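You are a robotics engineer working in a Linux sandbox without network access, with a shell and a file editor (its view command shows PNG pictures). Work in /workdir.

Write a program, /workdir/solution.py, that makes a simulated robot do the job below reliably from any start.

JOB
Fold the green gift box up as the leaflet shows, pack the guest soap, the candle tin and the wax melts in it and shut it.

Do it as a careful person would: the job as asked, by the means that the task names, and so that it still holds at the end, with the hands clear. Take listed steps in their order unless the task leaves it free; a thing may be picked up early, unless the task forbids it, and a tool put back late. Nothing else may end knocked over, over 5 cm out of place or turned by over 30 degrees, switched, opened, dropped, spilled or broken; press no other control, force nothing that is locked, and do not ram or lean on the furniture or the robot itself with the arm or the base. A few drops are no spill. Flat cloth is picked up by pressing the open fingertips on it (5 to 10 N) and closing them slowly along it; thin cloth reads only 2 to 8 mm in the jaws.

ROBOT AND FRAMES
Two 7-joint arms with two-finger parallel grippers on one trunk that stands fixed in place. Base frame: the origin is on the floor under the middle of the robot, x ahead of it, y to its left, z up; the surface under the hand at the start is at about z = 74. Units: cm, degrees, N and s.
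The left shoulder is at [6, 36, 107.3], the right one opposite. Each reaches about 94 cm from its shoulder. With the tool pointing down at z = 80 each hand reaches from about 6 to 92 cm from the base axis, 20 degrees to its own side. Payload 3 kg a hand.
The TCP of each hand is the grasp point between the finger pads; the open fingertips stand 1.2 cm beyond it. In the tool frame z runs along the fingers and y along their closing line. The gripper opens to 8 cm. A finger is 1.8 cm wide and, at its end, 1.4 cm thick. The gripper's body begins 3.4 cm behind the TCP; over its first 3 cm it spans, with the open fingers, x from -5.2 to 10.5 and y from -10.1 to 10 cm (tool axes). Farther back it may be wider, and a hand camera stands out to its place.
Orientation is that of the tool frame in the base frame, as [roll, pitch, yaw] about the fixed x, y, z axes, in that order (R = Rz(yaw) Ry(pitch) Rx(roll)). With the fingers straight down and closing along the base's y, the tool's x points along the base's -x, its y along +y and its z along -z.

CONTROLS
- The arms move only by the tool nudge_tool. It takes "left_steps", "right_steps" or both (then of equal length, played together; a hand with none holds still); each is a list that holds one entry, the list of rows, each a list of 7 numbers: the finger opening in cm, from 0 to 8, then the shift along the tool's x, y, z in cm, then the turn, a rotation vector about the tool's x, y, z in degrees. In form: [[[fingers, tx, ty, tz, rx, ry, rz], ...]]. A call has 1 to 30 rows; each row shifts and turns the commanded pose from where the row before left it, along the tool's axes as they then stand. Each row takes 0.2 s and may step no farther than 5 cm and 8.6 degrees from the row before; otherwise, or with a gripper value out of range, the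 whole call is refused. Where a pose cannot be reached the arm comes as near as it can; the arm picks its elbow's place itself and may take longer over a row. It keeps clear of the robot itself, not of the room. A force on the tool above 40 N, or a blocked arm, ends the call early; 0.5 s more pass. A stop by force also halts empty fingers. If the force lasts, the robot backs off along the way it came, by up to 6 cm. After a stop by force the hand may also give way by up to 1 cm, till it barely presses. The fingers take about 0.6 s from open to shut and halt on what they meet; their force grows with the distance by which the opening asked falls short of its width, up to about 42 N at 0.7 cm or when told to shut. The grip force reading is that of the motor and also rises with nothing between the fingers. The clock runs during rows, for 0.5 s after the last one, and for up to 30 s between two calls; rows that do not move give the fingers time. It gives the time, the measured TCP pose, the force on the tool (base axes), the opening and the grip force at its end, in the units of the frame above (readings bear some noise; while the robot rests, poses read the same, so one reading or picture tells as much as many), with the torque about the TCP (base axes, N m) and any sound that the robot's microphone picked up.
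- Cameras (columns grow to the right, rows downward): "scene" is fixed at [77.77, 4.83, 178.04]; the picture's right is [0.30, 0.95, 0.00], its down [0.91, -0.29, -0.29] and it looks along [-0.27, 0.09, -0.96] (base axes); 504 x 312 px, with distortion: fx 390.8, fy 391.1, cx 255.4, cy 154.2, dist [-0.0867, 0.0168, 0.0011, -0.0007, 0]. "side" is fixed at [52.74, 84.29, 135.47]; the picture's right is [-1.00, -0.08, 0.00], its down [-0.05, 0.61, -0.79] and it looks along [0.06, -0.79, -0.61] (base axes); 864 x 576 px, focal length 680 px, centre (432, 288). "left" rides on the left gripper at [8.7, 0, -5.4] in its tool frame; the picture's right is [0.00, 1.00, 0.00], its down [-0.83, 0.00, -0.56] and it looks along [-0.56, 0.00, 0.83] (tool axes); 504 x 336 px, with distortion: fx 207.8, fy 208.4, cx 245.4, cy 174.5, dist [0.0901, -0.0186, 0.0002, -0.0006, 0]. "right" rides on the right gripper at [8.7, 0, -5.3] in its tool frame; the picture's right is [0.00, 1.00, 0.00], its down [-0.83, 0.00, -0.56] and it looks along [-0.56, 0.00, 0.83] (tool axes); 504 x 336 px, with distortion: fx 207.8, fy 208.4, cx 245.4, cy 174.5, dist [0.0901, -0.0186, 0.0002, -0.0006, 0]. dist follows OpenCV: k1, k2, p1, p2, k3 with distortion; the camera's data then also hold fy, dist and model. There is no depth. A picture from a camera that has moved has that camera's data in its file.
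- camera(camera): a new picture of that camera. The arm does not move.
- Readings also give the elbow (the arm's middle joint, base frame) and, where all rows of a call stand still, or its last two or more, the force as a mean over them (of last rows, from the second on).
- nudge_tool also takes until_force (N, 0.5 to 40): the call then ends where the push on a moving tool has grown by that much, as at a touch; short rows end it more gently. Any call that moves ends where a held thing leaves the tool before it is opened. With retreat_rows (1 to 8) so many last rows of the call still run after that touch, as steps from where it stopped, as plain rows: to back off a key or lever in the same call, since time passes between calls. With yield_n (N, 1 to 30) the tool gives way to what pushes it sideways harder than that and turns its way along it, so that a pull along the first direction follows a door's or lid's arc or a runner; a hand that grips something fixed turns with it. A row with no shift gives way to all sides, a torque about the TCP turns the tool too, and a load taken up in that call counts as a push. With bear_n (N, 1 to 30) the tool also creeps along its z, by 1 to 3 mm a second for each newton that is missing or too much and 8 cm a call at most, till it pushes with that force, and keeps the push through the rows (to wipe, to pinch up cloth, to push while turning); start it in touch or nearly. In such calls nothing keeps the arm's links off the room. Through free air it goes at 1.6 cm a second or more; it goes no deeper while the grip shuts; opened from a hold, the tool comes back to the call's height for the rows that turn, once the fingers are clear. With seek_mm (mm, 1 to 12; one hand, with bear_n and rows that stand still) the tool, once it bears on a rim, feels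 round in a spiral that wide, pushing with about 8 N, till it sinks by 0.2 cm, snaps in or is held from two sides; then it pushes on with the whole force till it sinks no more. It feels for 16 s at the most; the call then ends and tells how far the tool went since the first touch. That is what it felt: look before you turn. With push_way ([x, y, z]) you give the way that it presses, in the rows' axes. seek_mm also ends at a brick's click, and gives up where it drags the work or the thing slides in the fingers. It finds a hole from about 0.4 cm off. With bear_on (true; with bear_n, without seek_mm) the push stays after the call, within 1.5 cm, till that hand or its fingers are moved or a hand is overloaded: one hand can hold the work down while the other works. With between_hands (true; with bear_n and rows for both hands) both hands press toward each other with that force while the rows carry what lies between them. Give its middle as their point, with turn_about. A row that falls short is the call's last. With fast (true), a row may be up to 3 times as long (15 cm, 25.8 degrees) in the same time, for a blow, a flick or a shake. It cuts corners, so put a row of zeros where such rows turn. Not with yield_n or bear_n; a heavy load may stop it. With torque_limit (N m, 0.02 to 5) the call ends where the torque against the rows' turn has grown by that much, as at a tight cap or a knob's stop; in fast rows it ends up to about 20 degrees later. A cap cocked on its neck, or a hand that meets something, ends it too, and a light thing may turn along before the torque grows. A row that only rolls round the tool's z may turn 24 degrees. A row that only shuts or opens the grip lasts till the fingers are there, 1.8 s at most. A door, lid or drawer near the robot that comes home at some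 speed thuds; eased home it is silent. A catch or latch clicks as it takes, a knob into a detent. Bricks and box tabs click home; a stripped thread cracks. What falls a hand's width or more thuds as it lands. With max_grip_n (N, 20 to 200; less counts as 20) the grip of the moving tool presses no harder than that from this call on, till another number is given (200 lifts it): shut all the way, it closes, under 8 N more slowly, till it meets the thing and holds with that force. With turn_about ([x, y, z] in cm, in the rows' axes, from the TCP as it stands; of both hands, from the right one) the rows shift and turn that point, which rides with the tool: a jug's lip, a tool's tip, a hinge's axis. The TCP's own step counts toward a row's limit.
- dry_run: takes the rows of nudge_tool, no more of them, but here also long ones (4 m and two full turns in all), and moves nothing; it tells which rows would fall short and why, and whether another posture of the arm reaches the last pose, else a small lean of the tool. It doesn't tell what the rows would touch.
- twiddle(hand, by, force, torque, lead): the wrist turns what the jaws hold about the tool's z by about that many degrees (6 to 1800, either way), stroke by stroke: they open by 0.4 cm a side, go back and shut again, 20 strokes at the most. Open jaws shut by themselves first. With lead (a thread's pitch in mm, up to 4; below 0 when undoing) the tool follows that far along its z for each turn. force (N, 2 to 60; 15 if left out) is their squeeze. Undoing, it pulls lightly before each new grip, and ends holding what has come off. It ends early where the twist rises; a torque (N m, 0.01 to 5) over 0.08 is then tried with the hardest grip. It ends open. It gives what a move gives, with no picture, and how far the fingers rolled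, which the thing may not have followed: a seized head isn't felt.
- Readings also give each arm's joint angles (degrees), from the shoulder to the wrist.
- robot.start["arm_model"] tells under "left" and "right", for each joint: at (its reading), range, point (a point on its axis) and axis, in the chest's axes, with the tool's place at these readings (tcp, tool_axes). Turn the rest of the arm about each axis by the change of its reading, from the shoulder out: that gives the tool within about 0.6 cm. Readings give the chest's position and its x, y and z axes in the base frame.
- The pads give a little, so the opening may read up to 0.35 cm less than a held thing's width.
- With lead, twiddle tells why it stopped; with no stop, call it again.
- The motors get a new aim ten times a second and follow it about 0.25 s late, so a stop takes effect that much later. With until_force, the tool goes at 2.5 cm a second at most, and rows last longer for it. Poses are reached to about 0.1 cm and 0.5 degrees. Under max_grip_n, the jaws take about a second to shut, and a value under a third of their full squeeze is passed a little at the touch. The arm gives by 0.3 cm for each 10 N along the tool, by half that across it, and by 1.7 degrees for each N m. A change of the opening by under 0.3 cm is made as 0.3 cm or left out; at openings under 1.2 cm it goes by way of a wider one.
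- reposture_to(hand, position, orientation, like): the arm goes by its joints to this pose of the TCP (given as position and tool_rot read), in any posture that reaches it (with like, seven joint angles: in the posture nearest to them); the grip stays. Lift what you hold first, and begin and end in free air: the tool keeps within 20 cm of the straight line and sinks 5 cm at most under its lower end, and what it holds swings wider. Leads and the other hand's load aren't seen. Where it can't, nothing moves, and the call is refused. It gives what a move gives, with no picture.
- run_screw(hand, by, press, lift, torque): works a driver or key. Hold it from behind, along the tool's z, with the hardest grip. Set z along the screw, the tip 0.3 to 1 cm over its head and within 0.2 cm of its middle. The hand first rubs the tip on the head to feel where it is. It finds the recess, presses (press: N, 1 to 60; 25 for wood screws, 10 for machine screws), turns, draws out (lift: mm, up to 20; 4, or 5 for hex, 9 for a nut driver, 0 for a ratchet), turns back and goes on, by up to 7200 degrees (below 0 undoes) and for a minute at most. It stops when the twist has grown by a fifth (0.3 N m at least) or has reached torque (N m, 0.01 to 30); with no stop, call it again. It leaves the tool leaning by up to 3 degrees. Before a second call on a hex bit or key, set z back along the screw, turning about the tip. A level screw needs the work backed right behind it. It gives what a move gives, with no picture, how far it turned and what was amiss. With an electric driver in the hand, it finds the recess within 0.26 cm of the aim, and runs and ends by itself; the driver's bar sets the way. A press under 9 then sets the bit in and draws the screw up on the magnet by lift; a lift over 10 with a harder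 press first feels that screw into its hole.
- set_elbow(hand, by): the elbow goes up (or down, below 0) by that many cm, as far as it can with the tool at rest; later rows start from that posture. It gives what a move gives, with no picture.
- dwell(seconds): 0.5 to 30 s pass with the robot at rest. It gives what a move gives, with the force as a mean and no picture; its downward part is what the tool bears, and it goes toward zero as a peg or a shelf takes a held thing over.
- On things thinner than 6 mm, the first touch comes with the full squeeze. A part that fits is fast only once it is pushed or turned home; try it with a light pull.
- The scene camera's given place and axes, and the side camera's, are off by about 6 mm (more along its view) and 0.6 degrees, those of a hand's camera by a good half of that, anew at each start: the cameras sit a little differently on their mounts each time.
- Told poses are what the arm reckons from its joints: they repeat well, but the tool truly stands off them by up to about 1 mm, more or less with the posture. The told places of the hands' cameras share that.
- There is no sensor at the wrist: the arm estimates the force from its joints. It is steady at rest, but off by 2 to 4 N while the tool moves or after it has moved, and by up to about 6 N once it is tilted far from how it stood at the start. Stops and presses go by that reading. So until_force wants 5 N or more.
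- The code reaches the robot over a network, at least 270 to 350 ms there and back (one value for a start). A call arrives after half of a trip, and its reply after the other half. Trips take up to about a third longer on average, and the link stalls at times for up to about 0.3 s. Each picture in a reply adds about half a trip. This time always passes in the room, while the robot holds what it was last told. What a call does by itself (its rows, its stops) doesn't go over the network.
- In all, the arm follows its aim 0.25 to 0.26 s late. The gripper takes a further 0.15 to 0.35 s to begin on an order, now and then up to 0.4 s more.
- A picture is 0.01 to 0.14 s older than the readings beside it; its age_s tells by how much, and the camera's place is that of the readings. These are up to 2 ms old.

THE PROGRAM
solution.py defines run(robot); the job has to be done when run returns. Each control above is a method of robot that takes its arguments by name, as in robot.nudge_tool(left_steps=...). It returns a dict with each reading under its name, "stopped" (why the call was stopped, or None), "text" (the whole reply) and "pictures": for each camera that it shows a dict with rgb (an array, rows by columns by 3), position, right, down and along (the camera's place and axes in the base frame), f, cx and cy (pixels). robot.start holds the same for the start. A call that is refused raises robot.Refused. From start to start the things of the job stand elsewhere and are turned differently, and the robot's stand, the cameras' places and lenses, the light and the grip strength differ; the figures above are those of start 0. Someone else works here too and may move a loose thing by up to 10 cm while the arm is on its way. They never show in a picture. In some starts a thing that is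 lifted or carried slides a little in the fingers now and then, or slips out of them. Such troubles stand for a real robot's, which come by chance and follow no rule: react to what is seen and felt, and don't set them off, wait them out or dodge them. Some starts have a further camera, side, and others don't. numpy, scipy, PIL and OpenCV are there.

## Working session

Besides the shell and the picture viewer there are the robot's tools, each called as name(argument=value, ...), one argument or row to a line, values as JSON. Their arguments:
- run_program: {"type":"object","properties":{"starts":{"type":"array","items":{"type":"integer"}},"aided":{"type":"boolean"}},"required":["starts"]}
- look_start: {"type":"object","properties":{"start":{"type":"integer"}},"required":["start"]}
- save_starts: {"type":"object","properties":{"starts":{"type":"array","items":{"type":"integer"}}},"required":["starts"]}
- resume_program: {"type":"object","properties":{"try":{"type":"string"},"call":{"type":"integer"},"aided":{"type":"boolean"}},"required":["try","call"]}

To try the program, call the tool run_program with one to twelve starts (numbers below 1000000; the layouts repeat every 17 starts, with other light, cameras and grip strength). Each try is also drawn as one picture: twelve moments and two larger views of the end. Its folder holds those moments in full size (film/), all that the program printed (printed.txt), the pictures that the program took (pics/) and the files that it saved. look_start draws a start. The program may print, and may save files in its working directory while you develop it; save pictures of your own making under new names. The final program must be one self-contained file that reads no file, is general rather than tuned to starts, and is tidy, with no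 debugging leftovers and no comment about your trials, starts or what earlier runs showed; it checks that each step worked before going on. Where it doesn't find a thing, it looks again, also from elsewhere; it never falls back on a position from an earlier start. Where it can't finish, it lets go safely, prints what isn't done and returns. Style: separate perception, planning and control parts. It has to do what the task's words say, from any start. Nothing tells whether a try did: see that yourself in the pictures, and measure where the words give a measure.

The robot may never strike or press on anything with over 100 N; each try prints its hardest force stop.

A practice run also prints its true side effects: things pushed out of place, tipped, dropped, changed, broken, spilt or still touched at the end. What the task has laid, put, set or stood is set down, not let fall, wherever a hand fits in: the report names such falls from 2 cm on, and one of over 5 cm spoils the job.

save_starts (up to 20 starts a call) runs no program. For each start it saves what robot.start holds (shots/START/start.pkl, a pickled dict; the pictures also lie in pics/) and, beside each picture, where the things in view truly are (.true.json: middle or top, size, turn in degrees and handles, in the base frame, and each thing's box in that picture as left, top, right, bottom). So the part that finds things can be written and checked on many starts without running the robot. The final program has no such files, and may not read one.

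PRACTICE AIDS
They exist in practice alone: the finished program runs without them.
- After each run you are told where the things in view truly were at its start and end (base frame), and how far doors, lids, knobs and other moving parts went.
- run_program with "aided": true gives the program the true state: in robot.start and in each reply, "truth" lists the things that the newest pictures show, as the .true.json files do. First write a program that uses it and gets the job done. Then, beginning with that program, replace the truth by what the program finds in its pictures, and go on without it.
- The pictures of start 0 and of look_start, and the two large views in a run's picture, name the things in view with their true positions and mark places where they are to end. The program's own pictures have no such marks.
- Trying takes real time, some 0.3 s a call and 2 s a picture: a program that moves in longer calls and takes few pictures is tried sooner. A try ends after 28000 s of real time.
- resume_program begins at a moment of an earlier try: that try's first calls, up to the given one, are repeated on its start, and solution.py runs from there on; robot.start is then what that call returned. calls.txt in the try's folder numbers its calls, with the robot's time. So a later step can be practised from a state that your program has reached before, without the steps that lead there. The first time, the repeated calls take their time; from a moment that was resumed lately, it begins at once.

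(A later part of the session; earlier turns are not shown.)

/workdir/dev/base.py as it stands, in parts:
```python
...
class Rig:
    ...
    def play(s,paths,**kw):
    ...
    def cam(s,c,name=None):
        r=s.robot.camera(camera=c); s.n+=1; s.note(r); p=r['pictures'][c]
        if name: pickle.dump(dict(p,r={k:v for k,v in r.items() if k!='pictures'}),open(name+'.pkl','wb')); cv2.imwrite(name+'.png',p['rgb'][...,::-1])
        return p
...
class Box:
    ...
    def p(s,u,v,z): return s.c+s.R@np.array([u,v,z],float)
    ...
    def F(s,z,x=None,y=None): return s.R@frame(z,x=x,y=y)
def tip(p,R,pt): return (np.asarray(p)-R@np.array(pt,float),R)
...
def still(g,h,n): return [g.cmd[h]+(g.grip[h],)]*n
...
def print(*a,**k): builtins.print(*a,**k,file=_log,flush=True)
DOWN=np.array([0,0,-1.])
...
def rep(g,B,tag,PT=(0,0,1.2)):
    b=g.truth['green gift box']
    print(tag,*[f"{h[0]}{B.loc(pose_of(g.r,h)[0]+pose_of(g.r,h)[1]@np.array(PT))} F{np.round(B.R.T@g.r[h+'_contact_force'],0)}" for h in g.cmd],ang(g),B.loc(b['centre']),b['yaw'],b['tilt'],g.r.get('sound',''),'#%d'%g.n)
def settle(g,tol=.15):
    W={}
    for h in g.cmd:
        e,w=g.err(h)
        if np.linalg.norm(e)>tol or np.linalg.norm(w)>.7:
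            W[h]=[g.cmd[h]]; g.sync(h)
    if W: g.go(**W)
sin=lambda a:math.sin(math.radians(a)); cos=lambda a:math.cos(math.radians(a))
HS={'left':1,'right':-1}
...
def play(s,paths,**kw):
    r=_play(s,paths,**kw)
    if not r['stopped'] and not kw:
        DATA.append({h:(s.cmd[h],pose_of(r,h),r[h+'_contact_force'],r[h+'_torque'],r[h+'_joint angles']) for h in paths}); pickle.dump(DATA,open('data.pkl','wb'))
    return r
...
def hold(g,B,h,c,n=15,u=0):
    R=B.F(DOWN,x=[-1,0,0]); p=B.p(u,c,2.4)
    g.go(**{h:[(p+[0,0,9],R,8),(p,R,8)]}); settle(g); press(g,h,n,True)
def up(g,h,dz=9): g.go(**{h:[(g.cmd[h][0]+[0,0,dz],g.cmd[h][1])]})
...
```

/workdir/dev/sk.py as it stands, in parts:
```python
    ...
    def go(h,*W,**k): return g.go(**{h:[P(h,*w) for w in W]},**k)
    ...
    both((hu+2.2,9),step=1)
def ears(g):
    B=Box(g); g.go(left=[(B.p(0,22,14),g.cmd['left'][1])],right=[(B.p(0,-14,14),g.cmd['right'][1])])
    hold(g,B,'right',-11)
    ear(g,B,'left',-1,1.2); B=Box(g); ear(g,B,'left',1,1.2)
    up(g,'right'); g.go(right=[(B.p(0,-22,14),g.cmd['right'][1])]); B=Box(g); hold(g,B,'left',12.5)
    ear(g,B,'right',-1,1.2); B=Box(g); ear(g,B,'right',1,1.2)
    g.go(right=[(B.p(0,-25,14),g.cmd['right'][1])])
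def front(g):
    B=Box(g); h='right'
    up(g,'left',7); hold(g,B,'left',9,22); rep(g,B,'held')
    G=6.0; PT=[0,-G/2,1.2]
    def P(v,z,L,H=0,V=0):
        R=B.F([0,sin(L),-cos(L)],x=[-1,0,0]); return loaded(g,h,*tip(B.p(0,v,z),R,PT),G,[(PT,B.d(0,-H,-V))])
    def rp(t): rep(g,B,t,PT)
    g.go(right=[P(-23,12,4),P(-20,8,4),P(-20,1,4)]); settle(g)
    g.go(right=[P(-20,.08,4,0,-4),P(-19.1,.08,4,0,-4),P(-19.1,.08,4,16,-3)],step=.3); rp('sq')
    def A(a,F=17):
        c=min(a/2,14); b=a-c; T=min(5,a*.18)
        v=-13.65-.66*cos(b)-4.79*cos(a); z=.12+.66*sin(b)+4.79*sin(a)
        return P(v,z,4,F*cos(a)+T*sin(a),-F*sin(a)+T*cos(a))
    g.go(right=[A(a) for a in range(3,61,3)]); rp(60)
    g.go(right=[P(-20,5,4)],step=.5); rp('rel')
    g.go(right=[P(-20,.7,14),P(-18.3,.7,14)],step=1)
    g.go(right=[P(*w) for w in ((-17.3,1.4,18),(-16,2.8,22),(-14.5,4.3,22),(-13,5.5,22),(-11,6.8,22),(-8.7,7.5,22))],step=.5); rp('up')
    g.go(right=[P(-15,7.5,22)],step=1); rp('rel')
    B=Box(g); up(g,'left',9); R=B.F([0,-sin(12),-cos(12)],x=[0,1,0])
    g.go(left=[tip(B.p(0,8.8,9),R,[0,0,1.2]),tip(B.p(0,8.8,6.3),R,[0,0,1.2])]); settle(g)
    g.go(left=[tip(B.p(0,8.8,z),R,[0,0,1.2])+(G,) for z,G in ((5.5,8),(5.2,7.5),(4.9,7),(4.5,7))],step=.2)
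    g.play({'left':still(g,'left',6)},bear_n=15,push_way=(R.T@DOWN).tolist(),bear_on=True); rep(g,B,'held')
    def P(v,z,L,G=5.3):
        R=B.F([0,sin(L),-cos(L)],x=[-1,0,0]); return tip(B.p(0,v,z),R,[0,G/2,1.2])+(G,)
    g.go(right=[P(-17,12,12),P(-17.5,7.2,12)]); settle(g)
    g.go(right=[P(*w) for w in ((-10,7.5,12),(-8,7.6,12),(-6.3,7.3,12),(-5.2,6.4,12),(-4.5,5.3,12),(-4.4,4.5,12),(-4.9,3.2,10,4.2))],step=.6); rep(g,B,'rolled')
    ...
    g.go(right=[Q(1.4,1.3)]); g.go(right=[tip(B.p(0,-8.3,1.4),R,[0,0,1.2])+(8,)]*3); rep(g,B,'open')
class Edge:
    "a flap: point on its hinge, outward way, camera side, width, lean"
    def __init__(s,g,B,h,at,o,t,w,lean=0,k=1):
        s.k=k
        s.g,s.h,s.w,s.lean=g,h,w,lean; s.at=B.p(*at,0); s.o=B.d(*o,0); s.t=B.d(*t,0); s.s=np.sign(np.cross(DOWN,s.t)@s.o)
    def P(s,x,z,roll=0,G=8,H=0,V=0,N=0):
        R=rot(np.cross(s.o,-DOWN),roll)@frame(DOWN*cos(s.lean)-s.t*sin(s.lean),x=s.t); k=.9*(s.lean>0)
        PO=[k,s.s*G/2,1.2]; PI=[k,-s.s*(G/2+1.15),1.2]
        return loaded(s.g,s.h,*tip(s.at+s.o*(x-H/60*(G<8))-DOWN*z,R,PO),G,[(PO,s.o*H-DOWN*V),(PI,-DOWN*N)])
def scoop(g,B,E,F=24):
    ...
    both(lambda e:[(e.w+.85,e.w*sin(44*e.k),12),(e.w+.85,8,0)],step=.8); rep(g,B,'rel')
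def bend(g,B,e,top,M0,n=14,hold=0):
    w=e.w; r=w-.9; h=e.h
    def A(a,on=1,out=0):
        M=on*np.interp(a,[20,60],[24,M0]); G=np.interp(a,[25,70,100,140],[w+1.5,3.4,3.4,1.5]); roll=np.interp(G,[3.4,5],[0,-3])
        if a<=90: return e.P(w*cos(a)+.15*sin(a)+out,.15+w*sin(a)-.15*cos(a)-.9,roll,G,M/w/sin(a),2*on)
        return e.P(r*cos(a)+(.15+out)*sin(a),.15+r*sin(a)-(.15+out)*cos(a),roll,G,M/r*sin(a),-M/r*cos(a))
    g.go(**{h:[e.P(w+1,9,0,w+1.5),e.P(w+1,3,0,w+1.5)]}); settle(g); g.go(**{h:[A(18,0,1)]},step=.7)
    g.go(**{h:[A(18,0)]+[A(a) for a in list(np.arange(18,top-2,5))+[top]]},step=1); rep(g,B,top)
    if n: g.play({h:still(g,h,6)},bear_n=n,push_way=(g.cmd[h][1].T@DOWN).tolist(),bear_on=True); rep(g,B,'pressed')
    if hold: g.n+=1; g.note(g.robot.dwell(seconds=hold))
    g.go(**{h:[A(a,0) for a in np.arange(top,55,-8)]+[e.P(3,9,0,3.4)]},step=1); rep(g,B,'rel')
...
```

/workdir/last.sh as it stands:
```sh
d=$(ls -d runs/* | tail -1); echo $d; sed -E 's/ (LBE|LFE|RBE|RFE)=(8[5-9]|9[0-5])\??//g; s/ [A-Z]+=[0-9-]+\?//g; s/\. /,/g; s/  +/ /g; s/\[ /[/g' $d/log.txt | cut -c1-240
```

```bash
cd /workdir; python - <<'E'
s=open('dev/sk.py').read()
s=s[s.index('def ears(g)'):]
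i=s.index('def front(g)'); j=s.index('class Edge'); s=s[:i]+s[j:]
i=s.index('def bend(g,B,e'); 
s=s[:i]+'''def arc(e,a,M0,on=1,out=0):
    w=e.w; r=w-.9; M=on*np.interp(a,[20,60,135,150],[24,M0,M0,M0*e.stiff]); G=np.interp(a,[25,70,100,140],[w+1.5,3.4,3.4,1.5]); roll=np.interp(G,[3.4,5],[0,-3])
    if a<=90: return e.P(w*cos(a)+.15*sin(a)+out,.15+w*sin(a)-.15*cos(a)-.9,roll,G,M/w/sin(a),2*on)
    r=np.interp(a,[115,145],[r,w]); x=np.interp(a,[135,150],[0,.2])
    return e.P(r*cos(a)+.15*sin(a)-x,.15+r*sin(a)-.15*cos(a),roll,G,M/r*sin(a)*(a<135),-M/r*cos(a))
def bend(g,B,E,top,M0,keep=145):
    both=lambda f,**k:g.go(**{e.h:f(e) for e in E},**k)
    both(lambda e:[e.P(e.w+1,9,0,e.w+1.5),e.P(e.w+1,3,0,e.w+1.5)]); settle(g)
    both(lambda e:[arc(e,18,M0,0,1),arc(e,18,M0,0)],step=.7); rep(g,B,'in')
    for k in E:
        both(lambda e:[arc(e,a,M0) for a in list(np.arange(18,keep-2,5))+[keep]] if e is k else [g.cmd[e.h]],step=1); rep(g,B,'one')
    both(lambda e:[arc(e,a,M0) for a in np.linspace(keep,top,4)],step=.3); rep(g,B,'top')
    both(lambda e:[arc(e,a,M0,0) for a in np.arange(top,62,-8)]+[e.P(2.5,9,0,3.4)],step=1); rep(g,B,'rel')
def pair(g,B,hu,w,c,d=2.3,stiff=1):
    E=[Edge(g,B,h,(s*hu,c+s*d),(s,0),(0,s),w,24) for h,s in HS.items()]
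    for e in E: e.stiff=stiff
    return E
def front(g):
    B=Box(g); h='right'
    hold(g,B,'left',9,20); rep(g,B,'held')
    def P(v,z,L,G=6.):
        R=B.F([0,sin(L),-cos(L)],x=[-1,0,0]); return tip(B.p(0,v,z),R,[0,-G/2,1.2])+(G,)
    def rp(t): rep(g,B,t,[0,-3,1.2])
    g.go(right=[P(-20,8,14),P(-20,2.5,14)]); settle(g)
    g.go(right=[P(*w) for w in ((-20,.6,14),(-18.3,.6,14),(-17.3,1.4,18),(-16,2.8,22),(-14.5,4.3,22),(-13,5.5,22),(-11,6.8,22),(-8.7,7.5,22))],step=.5); rp('up')
    g.go(right=[P(-15,7.5,22)],step=1); rp('rel')
    B=Box(g); up(g,'left',9); R=B.F([0,-sin(12),-cos(12)],x=[0,1,0])
    g.go(left=[tip(B.p(0,8.6,9),R,[0,0,1.2]),tip(B.p(0,8.6,6.8),R,[0,0,1.2])]); settle(g)
    g.go(left=[tip(B.p(0,8.6,z),R,[0,0,1.2])+(G,) for z,G in ((5.5,8),(5.2,7.7),(4.9,7.4))],step=.3)
    g.play({'left':still(g,'left',6)},bear_n=15,push_way=(R.T@DOWN).tolist(),bear_on=True); rep(g,B,'held')
def tabs(g):
    B=Box(g); h='right'
    def P(v,z,L,G=5.3):
        R=B.F([0,sin(L),-cos(L)],x=[-1,0,0]); return tip(B.p(0,v,z),R,[0,max(G,.96)/2,1.2])+(G,)
    def rp(t): rep(g,B,t,[0,g.grip[h]/2,1.2]); print('     ',g.r['right_grip_width'],g.r['right_grip_force'])
    g.go(right=[P(-17,12,12),P(-17.5,7.2,12)]); settle(g)
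    g.go(right=[P(*w) for w in ((-10,7.5,12),(-8,7.6,12),(-6.6,7.2,12),(-6.2,6.3,12))],step=.6); rp('over')
    for w in ((-6.5,5.7,8,4),(-6.6,5,4,2.8),(-6.6,4.3,0,2.3),(-6.3,3.9,0,2.6),(-5.4,3.0,0,3.5),(-5.6,1.8,0,3.3),(-6.4,1.4,0,2.4),(-7.2,1.4,0,1.6),(-7.87,1.4,0,0)):
        g.go(right=[P(*w)]*2,step=.4); rp(w)
    g.go(right=[P(-7.5,1.4,0,1.3)]*3); rp('loose')
    r=g.play({h:still(g,h,6)},bear_n=22); rp('bear')
    g.go(right=[P(-7.5,2.5,0,1.3)]); settle(g); g.go(right=[P(-4.3,2.5,0,8)]*3); rp('open')
'''
s=s.replace("s.k=k\n","s.k=k; s.stiff=1\n")
open('dev/sk.py','w').write(s)
E
cat > dev/e4.py <<'E'
def run(robot):
    g=Rig(robot); B=Box(g)
    scoop(g,B,pair(g,B,8.15,5,-2),22); B=Box(g); bend(g,B,pair(g,B,8.15,5,-2,stiff=3),154,20); g.cam('side','s1')
    ears(g); B=Box(g); up(g,'left',10)
    E=[Edge(g,B,'left',(0,29.96),(0,1),(-1,0),4.14),Edge(g,B,'right',(0,-14.1),(0,-1),(-1,0),5.0,k=1.2)]
    scoop(g,B,E,24); front(g); tabs(g); g.cam('side','s2')
    B=Box(g); g.go(right=[tip(B.p(0,-8.35,2),g.cmd['right'][1],[0,0,1.2])+(.6,)]*4); up(g,'left',6); settle(g)
    bend(g,B,[Edge(g,B,'left',(0,29.96),(0,1),(-1,0),4.14)],172,16); g.cam('side','s3')
E
cat dev/base.py dev/sk.py dev/e4.py > solution.py
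```

```text
(no output)
```

resume_program(
  try="049_start6",
  call=28,
  aided=true,
)

```text
start 6: the program ran to its end; ended at 305 s after 105 calls; force stops 1, the hardest at 40 N; side effects: none; picture: runs/055_start6/film.png
truly, at the start (base frame, cm): green gift box middle [58.0, -5.0, 74.1], turned -2.0 degrees; guest soap middle [44.0, -22.3, 75.1], turned -26.0 degrees; green gift box inside top [58.0, -4.8, 74.3], turned -2.0 degrees; candle tin middle [64.4, -35.8, 75.1], turned -15.0 degrees; wax melts middle [46.7, -32.6, 75.0], turned 111.0 degrees; green gift box back wall middle [58.5, 6.2, 74.1], turned to -0.0 degrees (shut 90.0, open 0.0); green gift box right back ear middle [69.1, 5.7, 74.1], turned to 0.0 degrees (shut 90.0, open 0.0); green gift box right side middle [68.7, -5.4, 74.1], turned to -0.0 degrees (shut 90.0, open 0.0); green gift box lid middle [58.9, 16.8, 74.1], turned to 0.0 degrees (shut 90.0, open 0.0); green gift box left back ear middle [47.8, 6.6, 74.1], turned to 0.0 degrees (shut 90.0, open 0.0); green gift box right lid wing middle [68.6, 16.7, 74.1], turned to 0.0 degrees (shut 90.0, open 0.0); green gift box left side middle [47.4, -4.5, 74.1], turned to -0.0 degrees (shut 90.0, open 0.0); green gift box left lid wing middle [49.3, 17.6, 74.1], turned to 0.0 degrees (shut 90.0, open 0.0); green gift box front wall middle [57.5, -16.2, 74.1], turned to -0.0 degrees (shut 90.0, open 0.0); gift box leaflet middle [89.5, 11.9, 87.3], turned -103.0 degrees; green gift box right front ear middle [68.2, -16.7, 74.1], turned to -0.0 degrees (shut 90.0, open 0.0)
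truly, at the end (base frame, cm): green gift box middle [49.2, 5.1, 74.2], turned -5.0 degrees; guest soap middle [43.9, -22.3, 75.1], turned -25.0 degrees; green gift box inside top [49.2, 5.3, 74.3], turned -5.0 degrees; candle tin middle [64.4, -35.8, 75.1], turned -15.0 degrees; wax melts middle [46.7, -32.6, 75.0], turned 111.0 degrees; green gift box front wall middle [48.2, -6.1, 74.2], turned to -0.0 degrees (shut 90.0, open 0.0); green gift box left front ear middle [42.6, -2.7, 77.2], turned to 89.9 degrees (shut 90.0, open 0.0); green gift box wall top middle [47.9, -8.9, 74.3], turned to 22.1 degrees (shut 90.0, open 0.0); green gift box inner wall middle [47.8, -10.9, 76.1], turned to 21.8 degrees (shut 90.0, open 0.0); green gift box right front ear middle [56.6, -6.9, 76.6], turned to -1.1 degrees (shut 90.0, open 0.0); green gift box lid flap middle [52.0, 36.9, 74.7], turned to 16.2 degrees (shut 90.0, open 0.0); green gift box right side middle [57.5, 4.3, 76.7], turned to 84.7 degrees (shut 90.0, open 0.0); green gift box left side middle [40.5, 5.8, 76.6], turned to 77.6 degrees (shut 90.0, open 0.0); green gift box lid middle [51.1, 26.8, 74.1], turned to -0.0 degrees (shut 90.0, open 0.0); green gift box left lid wing middle [43.7, 27.8, 76.1], turned to 95.4 degrees (shut 90.0, open 0.0); green gift box right lid wing middle [58.4, 26.5, 76.0], turned to 103.1 degrees (shut 90.0, open 0.0)
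truly, parts that move: green gift box back wall turns from 90 (shut) to 0 (open) degrees: -0 at the start, -0 to -0 on the way, 0 at the end; green gift box right back ear turns from 90 (shut) to 0 (open) degrees: 0 at the start, -17.3 to 166.9 on the way, 88.2 at the end; green gift box right side turns from 90 (shut) to 0 (open) degrees: -0 at the start, -0 to 144.9 on the way, 84.7 at the end; green gift box lid turns from 90 (shut) to 0 (open) degrees: 0 at the start, 0 to 0 on the way, -0 at the end; green gift box left back ear turns from 90 (shut) to 0 (open) degrees: 0 at the start, -8.6 to 167.8 on the way, 88.5 at the end; green gift box right lid wing turns from 90 (shut) to 0 (open) degrees: 0 at the start, 0 to 172 on the way, 103.1 at the end; green gift box left side turns from 90 (shut) to 0 (open) degrees: -0 at the start, -0 to 141.6 on the way, 77.6 at the end; green gift box left lid wing turns from 90 (shut) to 0 (open) degrees: 0 at the start, 0 to 172 on the way, 95.4 at the end
```

```bash
cd /workdir; sh last.sh | grep -v -E 'ear (in|sq)|^1\.2' | head -80
```

```text
runs/055_start6
sq l[9.18 -0.44 0.56] F[21, 2,12.] r[-9.04 -3.75 0.57] F[-19, 1, -1.] LS=1 RLW=103 RS=0 [-0.01 -0.1 0.1 ] 4.0 0 #5
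sq 24.0 l[9.18 -0.44 0.56] F[22, 2,13.] r[-9.02 -3.78 0.59] F[-21, -0, -2.] LS=1 RLW=103 [-0.01 -0.1 0.1 ] 4.0 0 #6
11 24.0 [24,21.] l[8.99 -0.38 0.94] F[23, 4, 7.] r[-8.94 -3.77 1.22] F[-22, -4, -2.] LS=13 RLW=103 RS=9 [0, 0, 0.1] 4.0 0 #7
22 23.6 [25,21.] l[8.76 -0.33 1.4 ] F[23, 3, 9.] r[-8.73 -3.77 1.72] F[-22, -3, 3.] LS=24 RLW=103 RS=19 [-0.1 0.01 0.1 ] 4.0 0 #8
33 22.0 [25,17.] l[8.34 -0.34 1.96] F[20, 3,15.] r[-8.33 -3.78 2.22] F[-17, 1, 5.] LS=36 RLW=103 RS=31 [-0.1 0.01 0.1 ] 4.0 0 #9
44 21.2 [27,15.] l[7.9 -0.34 2.38] F[21, 2,17.] r[-7.76 -3.78 2.67] F[-14, 0, 8.] LS=48 RLW=103 RS=42 [-0.1 0.01 0.1 ] 4.0 0 #10
rel l[10.02 -0.38 8.31] F[-0, 0, 0.] r[-9.93 -3.52 8.35] F[1, 1,-0.] LS=20 RLW=103 RS=17 [-0.21 -0.19 0.2 ] 4.0 0 #11
in l[9.65 -0.54 1.24] F[-1, 1, 1.] r[-9.63 -3.49 1.19] F[-1, 2,-2.] LS=20 RLW=103 RS=17 [-0.09 0.11 0.2 ] 4.0 0 #14
one l[3.39 -0.51 3.81] F[6,0,7.] r[-9.83 -3.53 1.2 ] F[-4, 2,-1.] LS=22 RBE=-3 RFE=-3 RLW=103 RS=138 [-0.48 0.23 0.1 ] 5.0 0 #15
one l[3.16 -0.51 3.69] F[1,1,6.] r[-3.36 -3.5 3.52] F[-4, 3, 5.] LS=135 RBE=-13 RFE=-12 RS=142 [0.82 0.24 0.1 ] 7.0 0 #16
top l[2.94 -0.53 3.3 ] F[7, 0,12.] r[-3, -3.47 3.15] F[-7, 2,14.] LBE=-9 LFE=-8 LS=142 RBE=-17 RFE=-17 RS=145 [0.82 0.24 0.1 ] 7.0 0 #17
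rel l[8.88 -0.53 9.48] F[-0, 0, 1.] r[-8.92 -3.59 9.4 ] F[-0, 1,-2.] LBE=-1 LFE=-1 LS=64 RBE=-6 RFE=-6 RLW=103 RS=84 [2.91 -0, 0.2 ] 7.0 0 #18
1.18 0.6
left back ear rel l[-8.67 11.18 9.39] F[-0,-1, 1.] r[0.18 -11.1 0.34] F[-1,-1,14.] LFE=-1 LLW=95 LS=75 RFE=-6 RS=84 [0.1 -0.01 0.1 ] 7.0 0 #30
right back ear rel l[8.68 11.22 9.42] F[-0,-0, 1.] r[0.09 -11.09 0.34] F[-1,-0,14.] LFE=-1 LS=75 RFE=-6 RLW=103 RS=82 [0, 0, 0.1] 7.0 0 #36
1.02 0.5
left front ear rel l[0.08 12.48 0.36] F[-1, 1,13.] r[-8.75 -11.07 9.53] F[1, 1,-2.] LLW=95 LS=76 RLW=103 [0, 0, 0.1] 7.0 0 #48
STOP stopped in row 8 (right hand): the force on the tool passed its limit at 40 N (the readings are from after the
1.18 0.1
right front ear rel l[0.1 12.5 0.38] F[0,1,0.] r[8.62 -11.18 9.58] F[1, 1,-1.] LLW=95 LS=76 RFE=-1 RLW=103 RS=85 [-4.22 2.53 0.2 ] -5.0 0 #54
sq l[-0.09 30.07 0.21] F[-1,21, 9.] r[-0.19 -15.08 0.28] F[-1,-14, -1.] LLW=95 LS=76 RFE=-1 RLW=103 RS=85 [-0.1 -0.01 0.2 ] -5.0 0 #60
sq 30.2 l[-0.08 30.06 0.21] F[-2,26, 9.] r[-0.11 -15.08 0.35] F[-1,-22, -1.] LLW=95 LS=76 RFE=-1 RLW=103 RS=85 [0, 0, 0.2] -5.0 0 #61
11 30.2 [26,21.] l[-0.12 29.92 0.57] F[1,26, 4.] r[-0.06 -15.01 1.09] F[1,-21, 4.] IW=8 LLW=95 LS=76 LF=9 RFE=-1 RLW=103 RS=85 WT=8 [0.01 -0.1 0.2 ] -5.0 0 #62
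22 30.4 [25,23.] l[-0.11 29.74 1.05] F[-1,24, 8.] r[-0.07 -14.61 1.78] F[-0,-21, 9.] IW=16 LLW=95 LS=76 LF=21 RFE=-1 RLW=103 RS=85 WT=14 [0.01 -0.1 0.2 ] -5.0 0 #63
33 29.6 [23,20.] l[-0.11 29.43 1.52] F[-1,20,11.] r[-0.09 -13.98 2.32] F[2,-17, 11.] IW=33 LLW=95 LS=76 LF=33 RFE=-1 RLW=103 RS=85 WT=12 [0.01 -0.1 0.2 ] -5.0 0 #64
44 29.8 [12, 8.] l[-0.08 28.61 1.8 ] F[-0, 8, 9.] r[-0.28 -13, 2.5 ] F[-1,-3, 8.] IW=19 LLW=95 LS=76 LF=16 RFE=-1 RLW=103 RS=85 [-0.06 -0.41 0.2 ] -5.0 0 #65
rel l[0.07 30.97 7.96] F[-0, 1,-1.] r[0.04 -16.08 8.09] F[-1,-0,-1.] IW=19 LLW=95 LS=76 LF=16 RFE=-1 RLW=103 RS=85 [-0.08 -0.21 0.2 ] -5.0 0 #66
held l[0.1 8.96 0.34] F[-7, 0,18.] r[0.05 -15.74 7.99] F[-1,-0, 0.] IW=19 LS=76 RFE=-1 RS=85 [0, 0, 0.1] -5.0 0 #70
up l[0.19 6.04 0.34] F[-6, 3,20.] r[-0.06 -8.69 7.56] F[-0, 1,-0.] FW=1 IW=22 LS=76 RFE=-1 RS=85 WT=22 [0.09 0.11 0.1 ] -5.0 0 #73
rel l[0.19 6.04 0.34] F[-6, 3,20.] r[-0.03 -14.92 7.61] F[-1, 0,-1.] FW=1 IW=22 LS=76 RFE=-1 RS=85 WT=22 [0.09 0.11 0.1 ] -5.0 0 #74
held l[0.22 8.52 5.19] F[-2, 0,15.] r[-0.12 -12.29 8.69] F[-0, 2,-1.] FW=1 IW=22 LS=83 RFE=-1 RS=85 WT=22 [-0.1 -0.01 0.1 ] -5.0 0 #79
over l[3, 8.53 5.18] F[-2, 2,15.] r[-0.03 -6.1 6.31] F[-1, 1, 1.] FW=1 IW=22 LS=84 RFE=-1 RS=84 WT=22 [0, 0, 0.1] -5.0 0 #81
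 5.31 0.0
(-6.5, 5.7, 8, 4) l[2.35 8.53 5.19] F[-2, 1,15.] r[-0.04 -6.46 5.72] F[-1, 1, 0.] FW=1 IW=22 LS=84 RFE=-1 RS=84 WT=22 [0, 0, 0.1] -5.0 0 #82
 4.0 0.1
(-6.6, 5, 4, 2.8) l[1.76 8.55 5.18] F[-2, 1,15.] r[-0.07 -6.56 5.09] F[-1,-1,-0.] FW=1 IW=22 LS=84 RFE=-1 RS=84 WT=22 [0, 0, 0.1] -5.0 0 #83
 2.82 0.0
(-6.6, 4.3, 0, 2.3) l[1.51 8.55 5.18] F[-2, 1,15.] r[-0.03 -6.53 4.41] F[-1, 1, 0.] FW=1 IW=22 LS=84 RFE=-1 RS=84 WT=22 [0, 0, 0.1] -5.0 0 #84
 2.3 0.1
(-6.3, 3.9, 0, 2.6) l[1.66 8.56 5.17] F[-2, 1,15.] r[-0.08 -6.28 3.94] F[-0, 0, 1.] FW=1 IW=22 LS=84 RFE=-1 RS=84 WT=22 [0, 0, 0.1] -5.0 0 #85
 2.59 0.0
(-5.4, 3.0, 0, 3.5) l[2.12 8.56 5.17] F[-2, 1,15.] r[-0.08 -5.34 3.02] F[-1, 0, 0.] FW=1 IW=22 LS=84 RFE=-1 RS=84 WT=22 [0, 0, 0.1] -5.0 0 #86
 3.49 0.1
(-5.6, 1.8, 0, 3.3) l[2.02 8.56 5.17] F[-2, 1,15.] r[-0.09 -5.55 1.84] F[0,1,0.] FW=1 IW=22 LS=84 RFE=-1 RS=84 WT=22 [0, 0, 0.1] -5.0 0 #87
 3.2 0.1
(-6.4, 1.4, 0, 2.4) l[1.57 8.57 5.17] F[-2, 1,15.] r[-0.09 -6.34 1.41] F[-1, 1, 1.] FW=1 IW=22 LS=84 RFE=-1 RS=84 WT=22 [0, 0, 0.1] -5.0 0 #88
 2.4 0.0
(-7.2, 1.4, 0, 1.6) l[1.17 8.57 5.17] F[-2, 1,15.] r[-0.09 -7.19 1.45] F[-1, 2, 1.] FW=1 IW=22 LS=84 RFE=-1 RS=84 WT=22 [0, 0, 0.1] -5.0 0 #89
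 1.6 0.1
(-7.87, 1.4, 0, 0) l[0.37 8.57 5.17] F[-2, 2,15.] r[-0.09 -8.3 1.45] F[-0, 2, 1.] FW=1 IW=22 LS=84 RFE=-1 RS=84 WT=22 [0, 0, 0.1] -5.0 0 #90
 0.0 27.2
loose l[1.02 8.57 5.17] F[-2, 1,15.] r[-0.05 -7.44 1.46] F[-0, 2, 1.] FW=1 IW=22 LS=84 RFE=-1 RS=84 WT=22 [0, 0, 0.1] -5.0 0 #91
 1.31 0.1
bear l[1, 8.57 5.18] F[-1, 2,14.] r[-0.07 -7.47 0.32] F[-6,-5,22.] IW=22 LS=84 RFE=-1 RS=85 WT=22 [0, 0, 0.1] -5.0 0 #92
 1.31 0.4
open l[4.37 8.58 5.19] F[-2, 1,15.] r[0.02 -4.24 2.57] F[-0, 1, 1.] IW=22 LS=84 RFE=-1 RS=85 WT=22 [0, 0, 0.1] -5.0 0 #95
 7.97 0.1
in l[-0.02 31.15 0.48] F[0,1,1.] r[0.05 -8.26 2.07] F[-1, 2, 1.] IW=22 LLW=95 LS=78 LF=16 RFE=-1 RLW=103 RS=85 WT=22 [0, 0, 0.2] -5.0 0 #101
one l[-0.06 25.75 2.55] F[-1, 1, 1.] r[0.06 -8.26 2.07] F[-1, 2, 1.] IW=22 LLW=95 LS=78 LF=16 RFE=-1 RLW=103 RS=85 WT=22 [0, -1.2 0.2] -5.0 0 #102
top l[-0.09 24.97 0.8 ] F[-0, 0, 1.] r[0.06 -8.26 2.07] F[-2, 2, 1.] IW=22 LLW=95 LS=78 LF=16 RFE=-1 RLW=103 RS=85 WT=22 [0, -1.2 0.2] -5.0 0 #103
rel l[-0.05 30.81 8.95] F[-1,-1, 0.] r[0.07 -8.26 2.06] F[-1, 2, 1.] IW=22 LLW=95 LS=78 LF=16 RFE=-1 RLW=103 RS=85 WT=22 [0, -1.2 0.2] -5.0 0 #104
```

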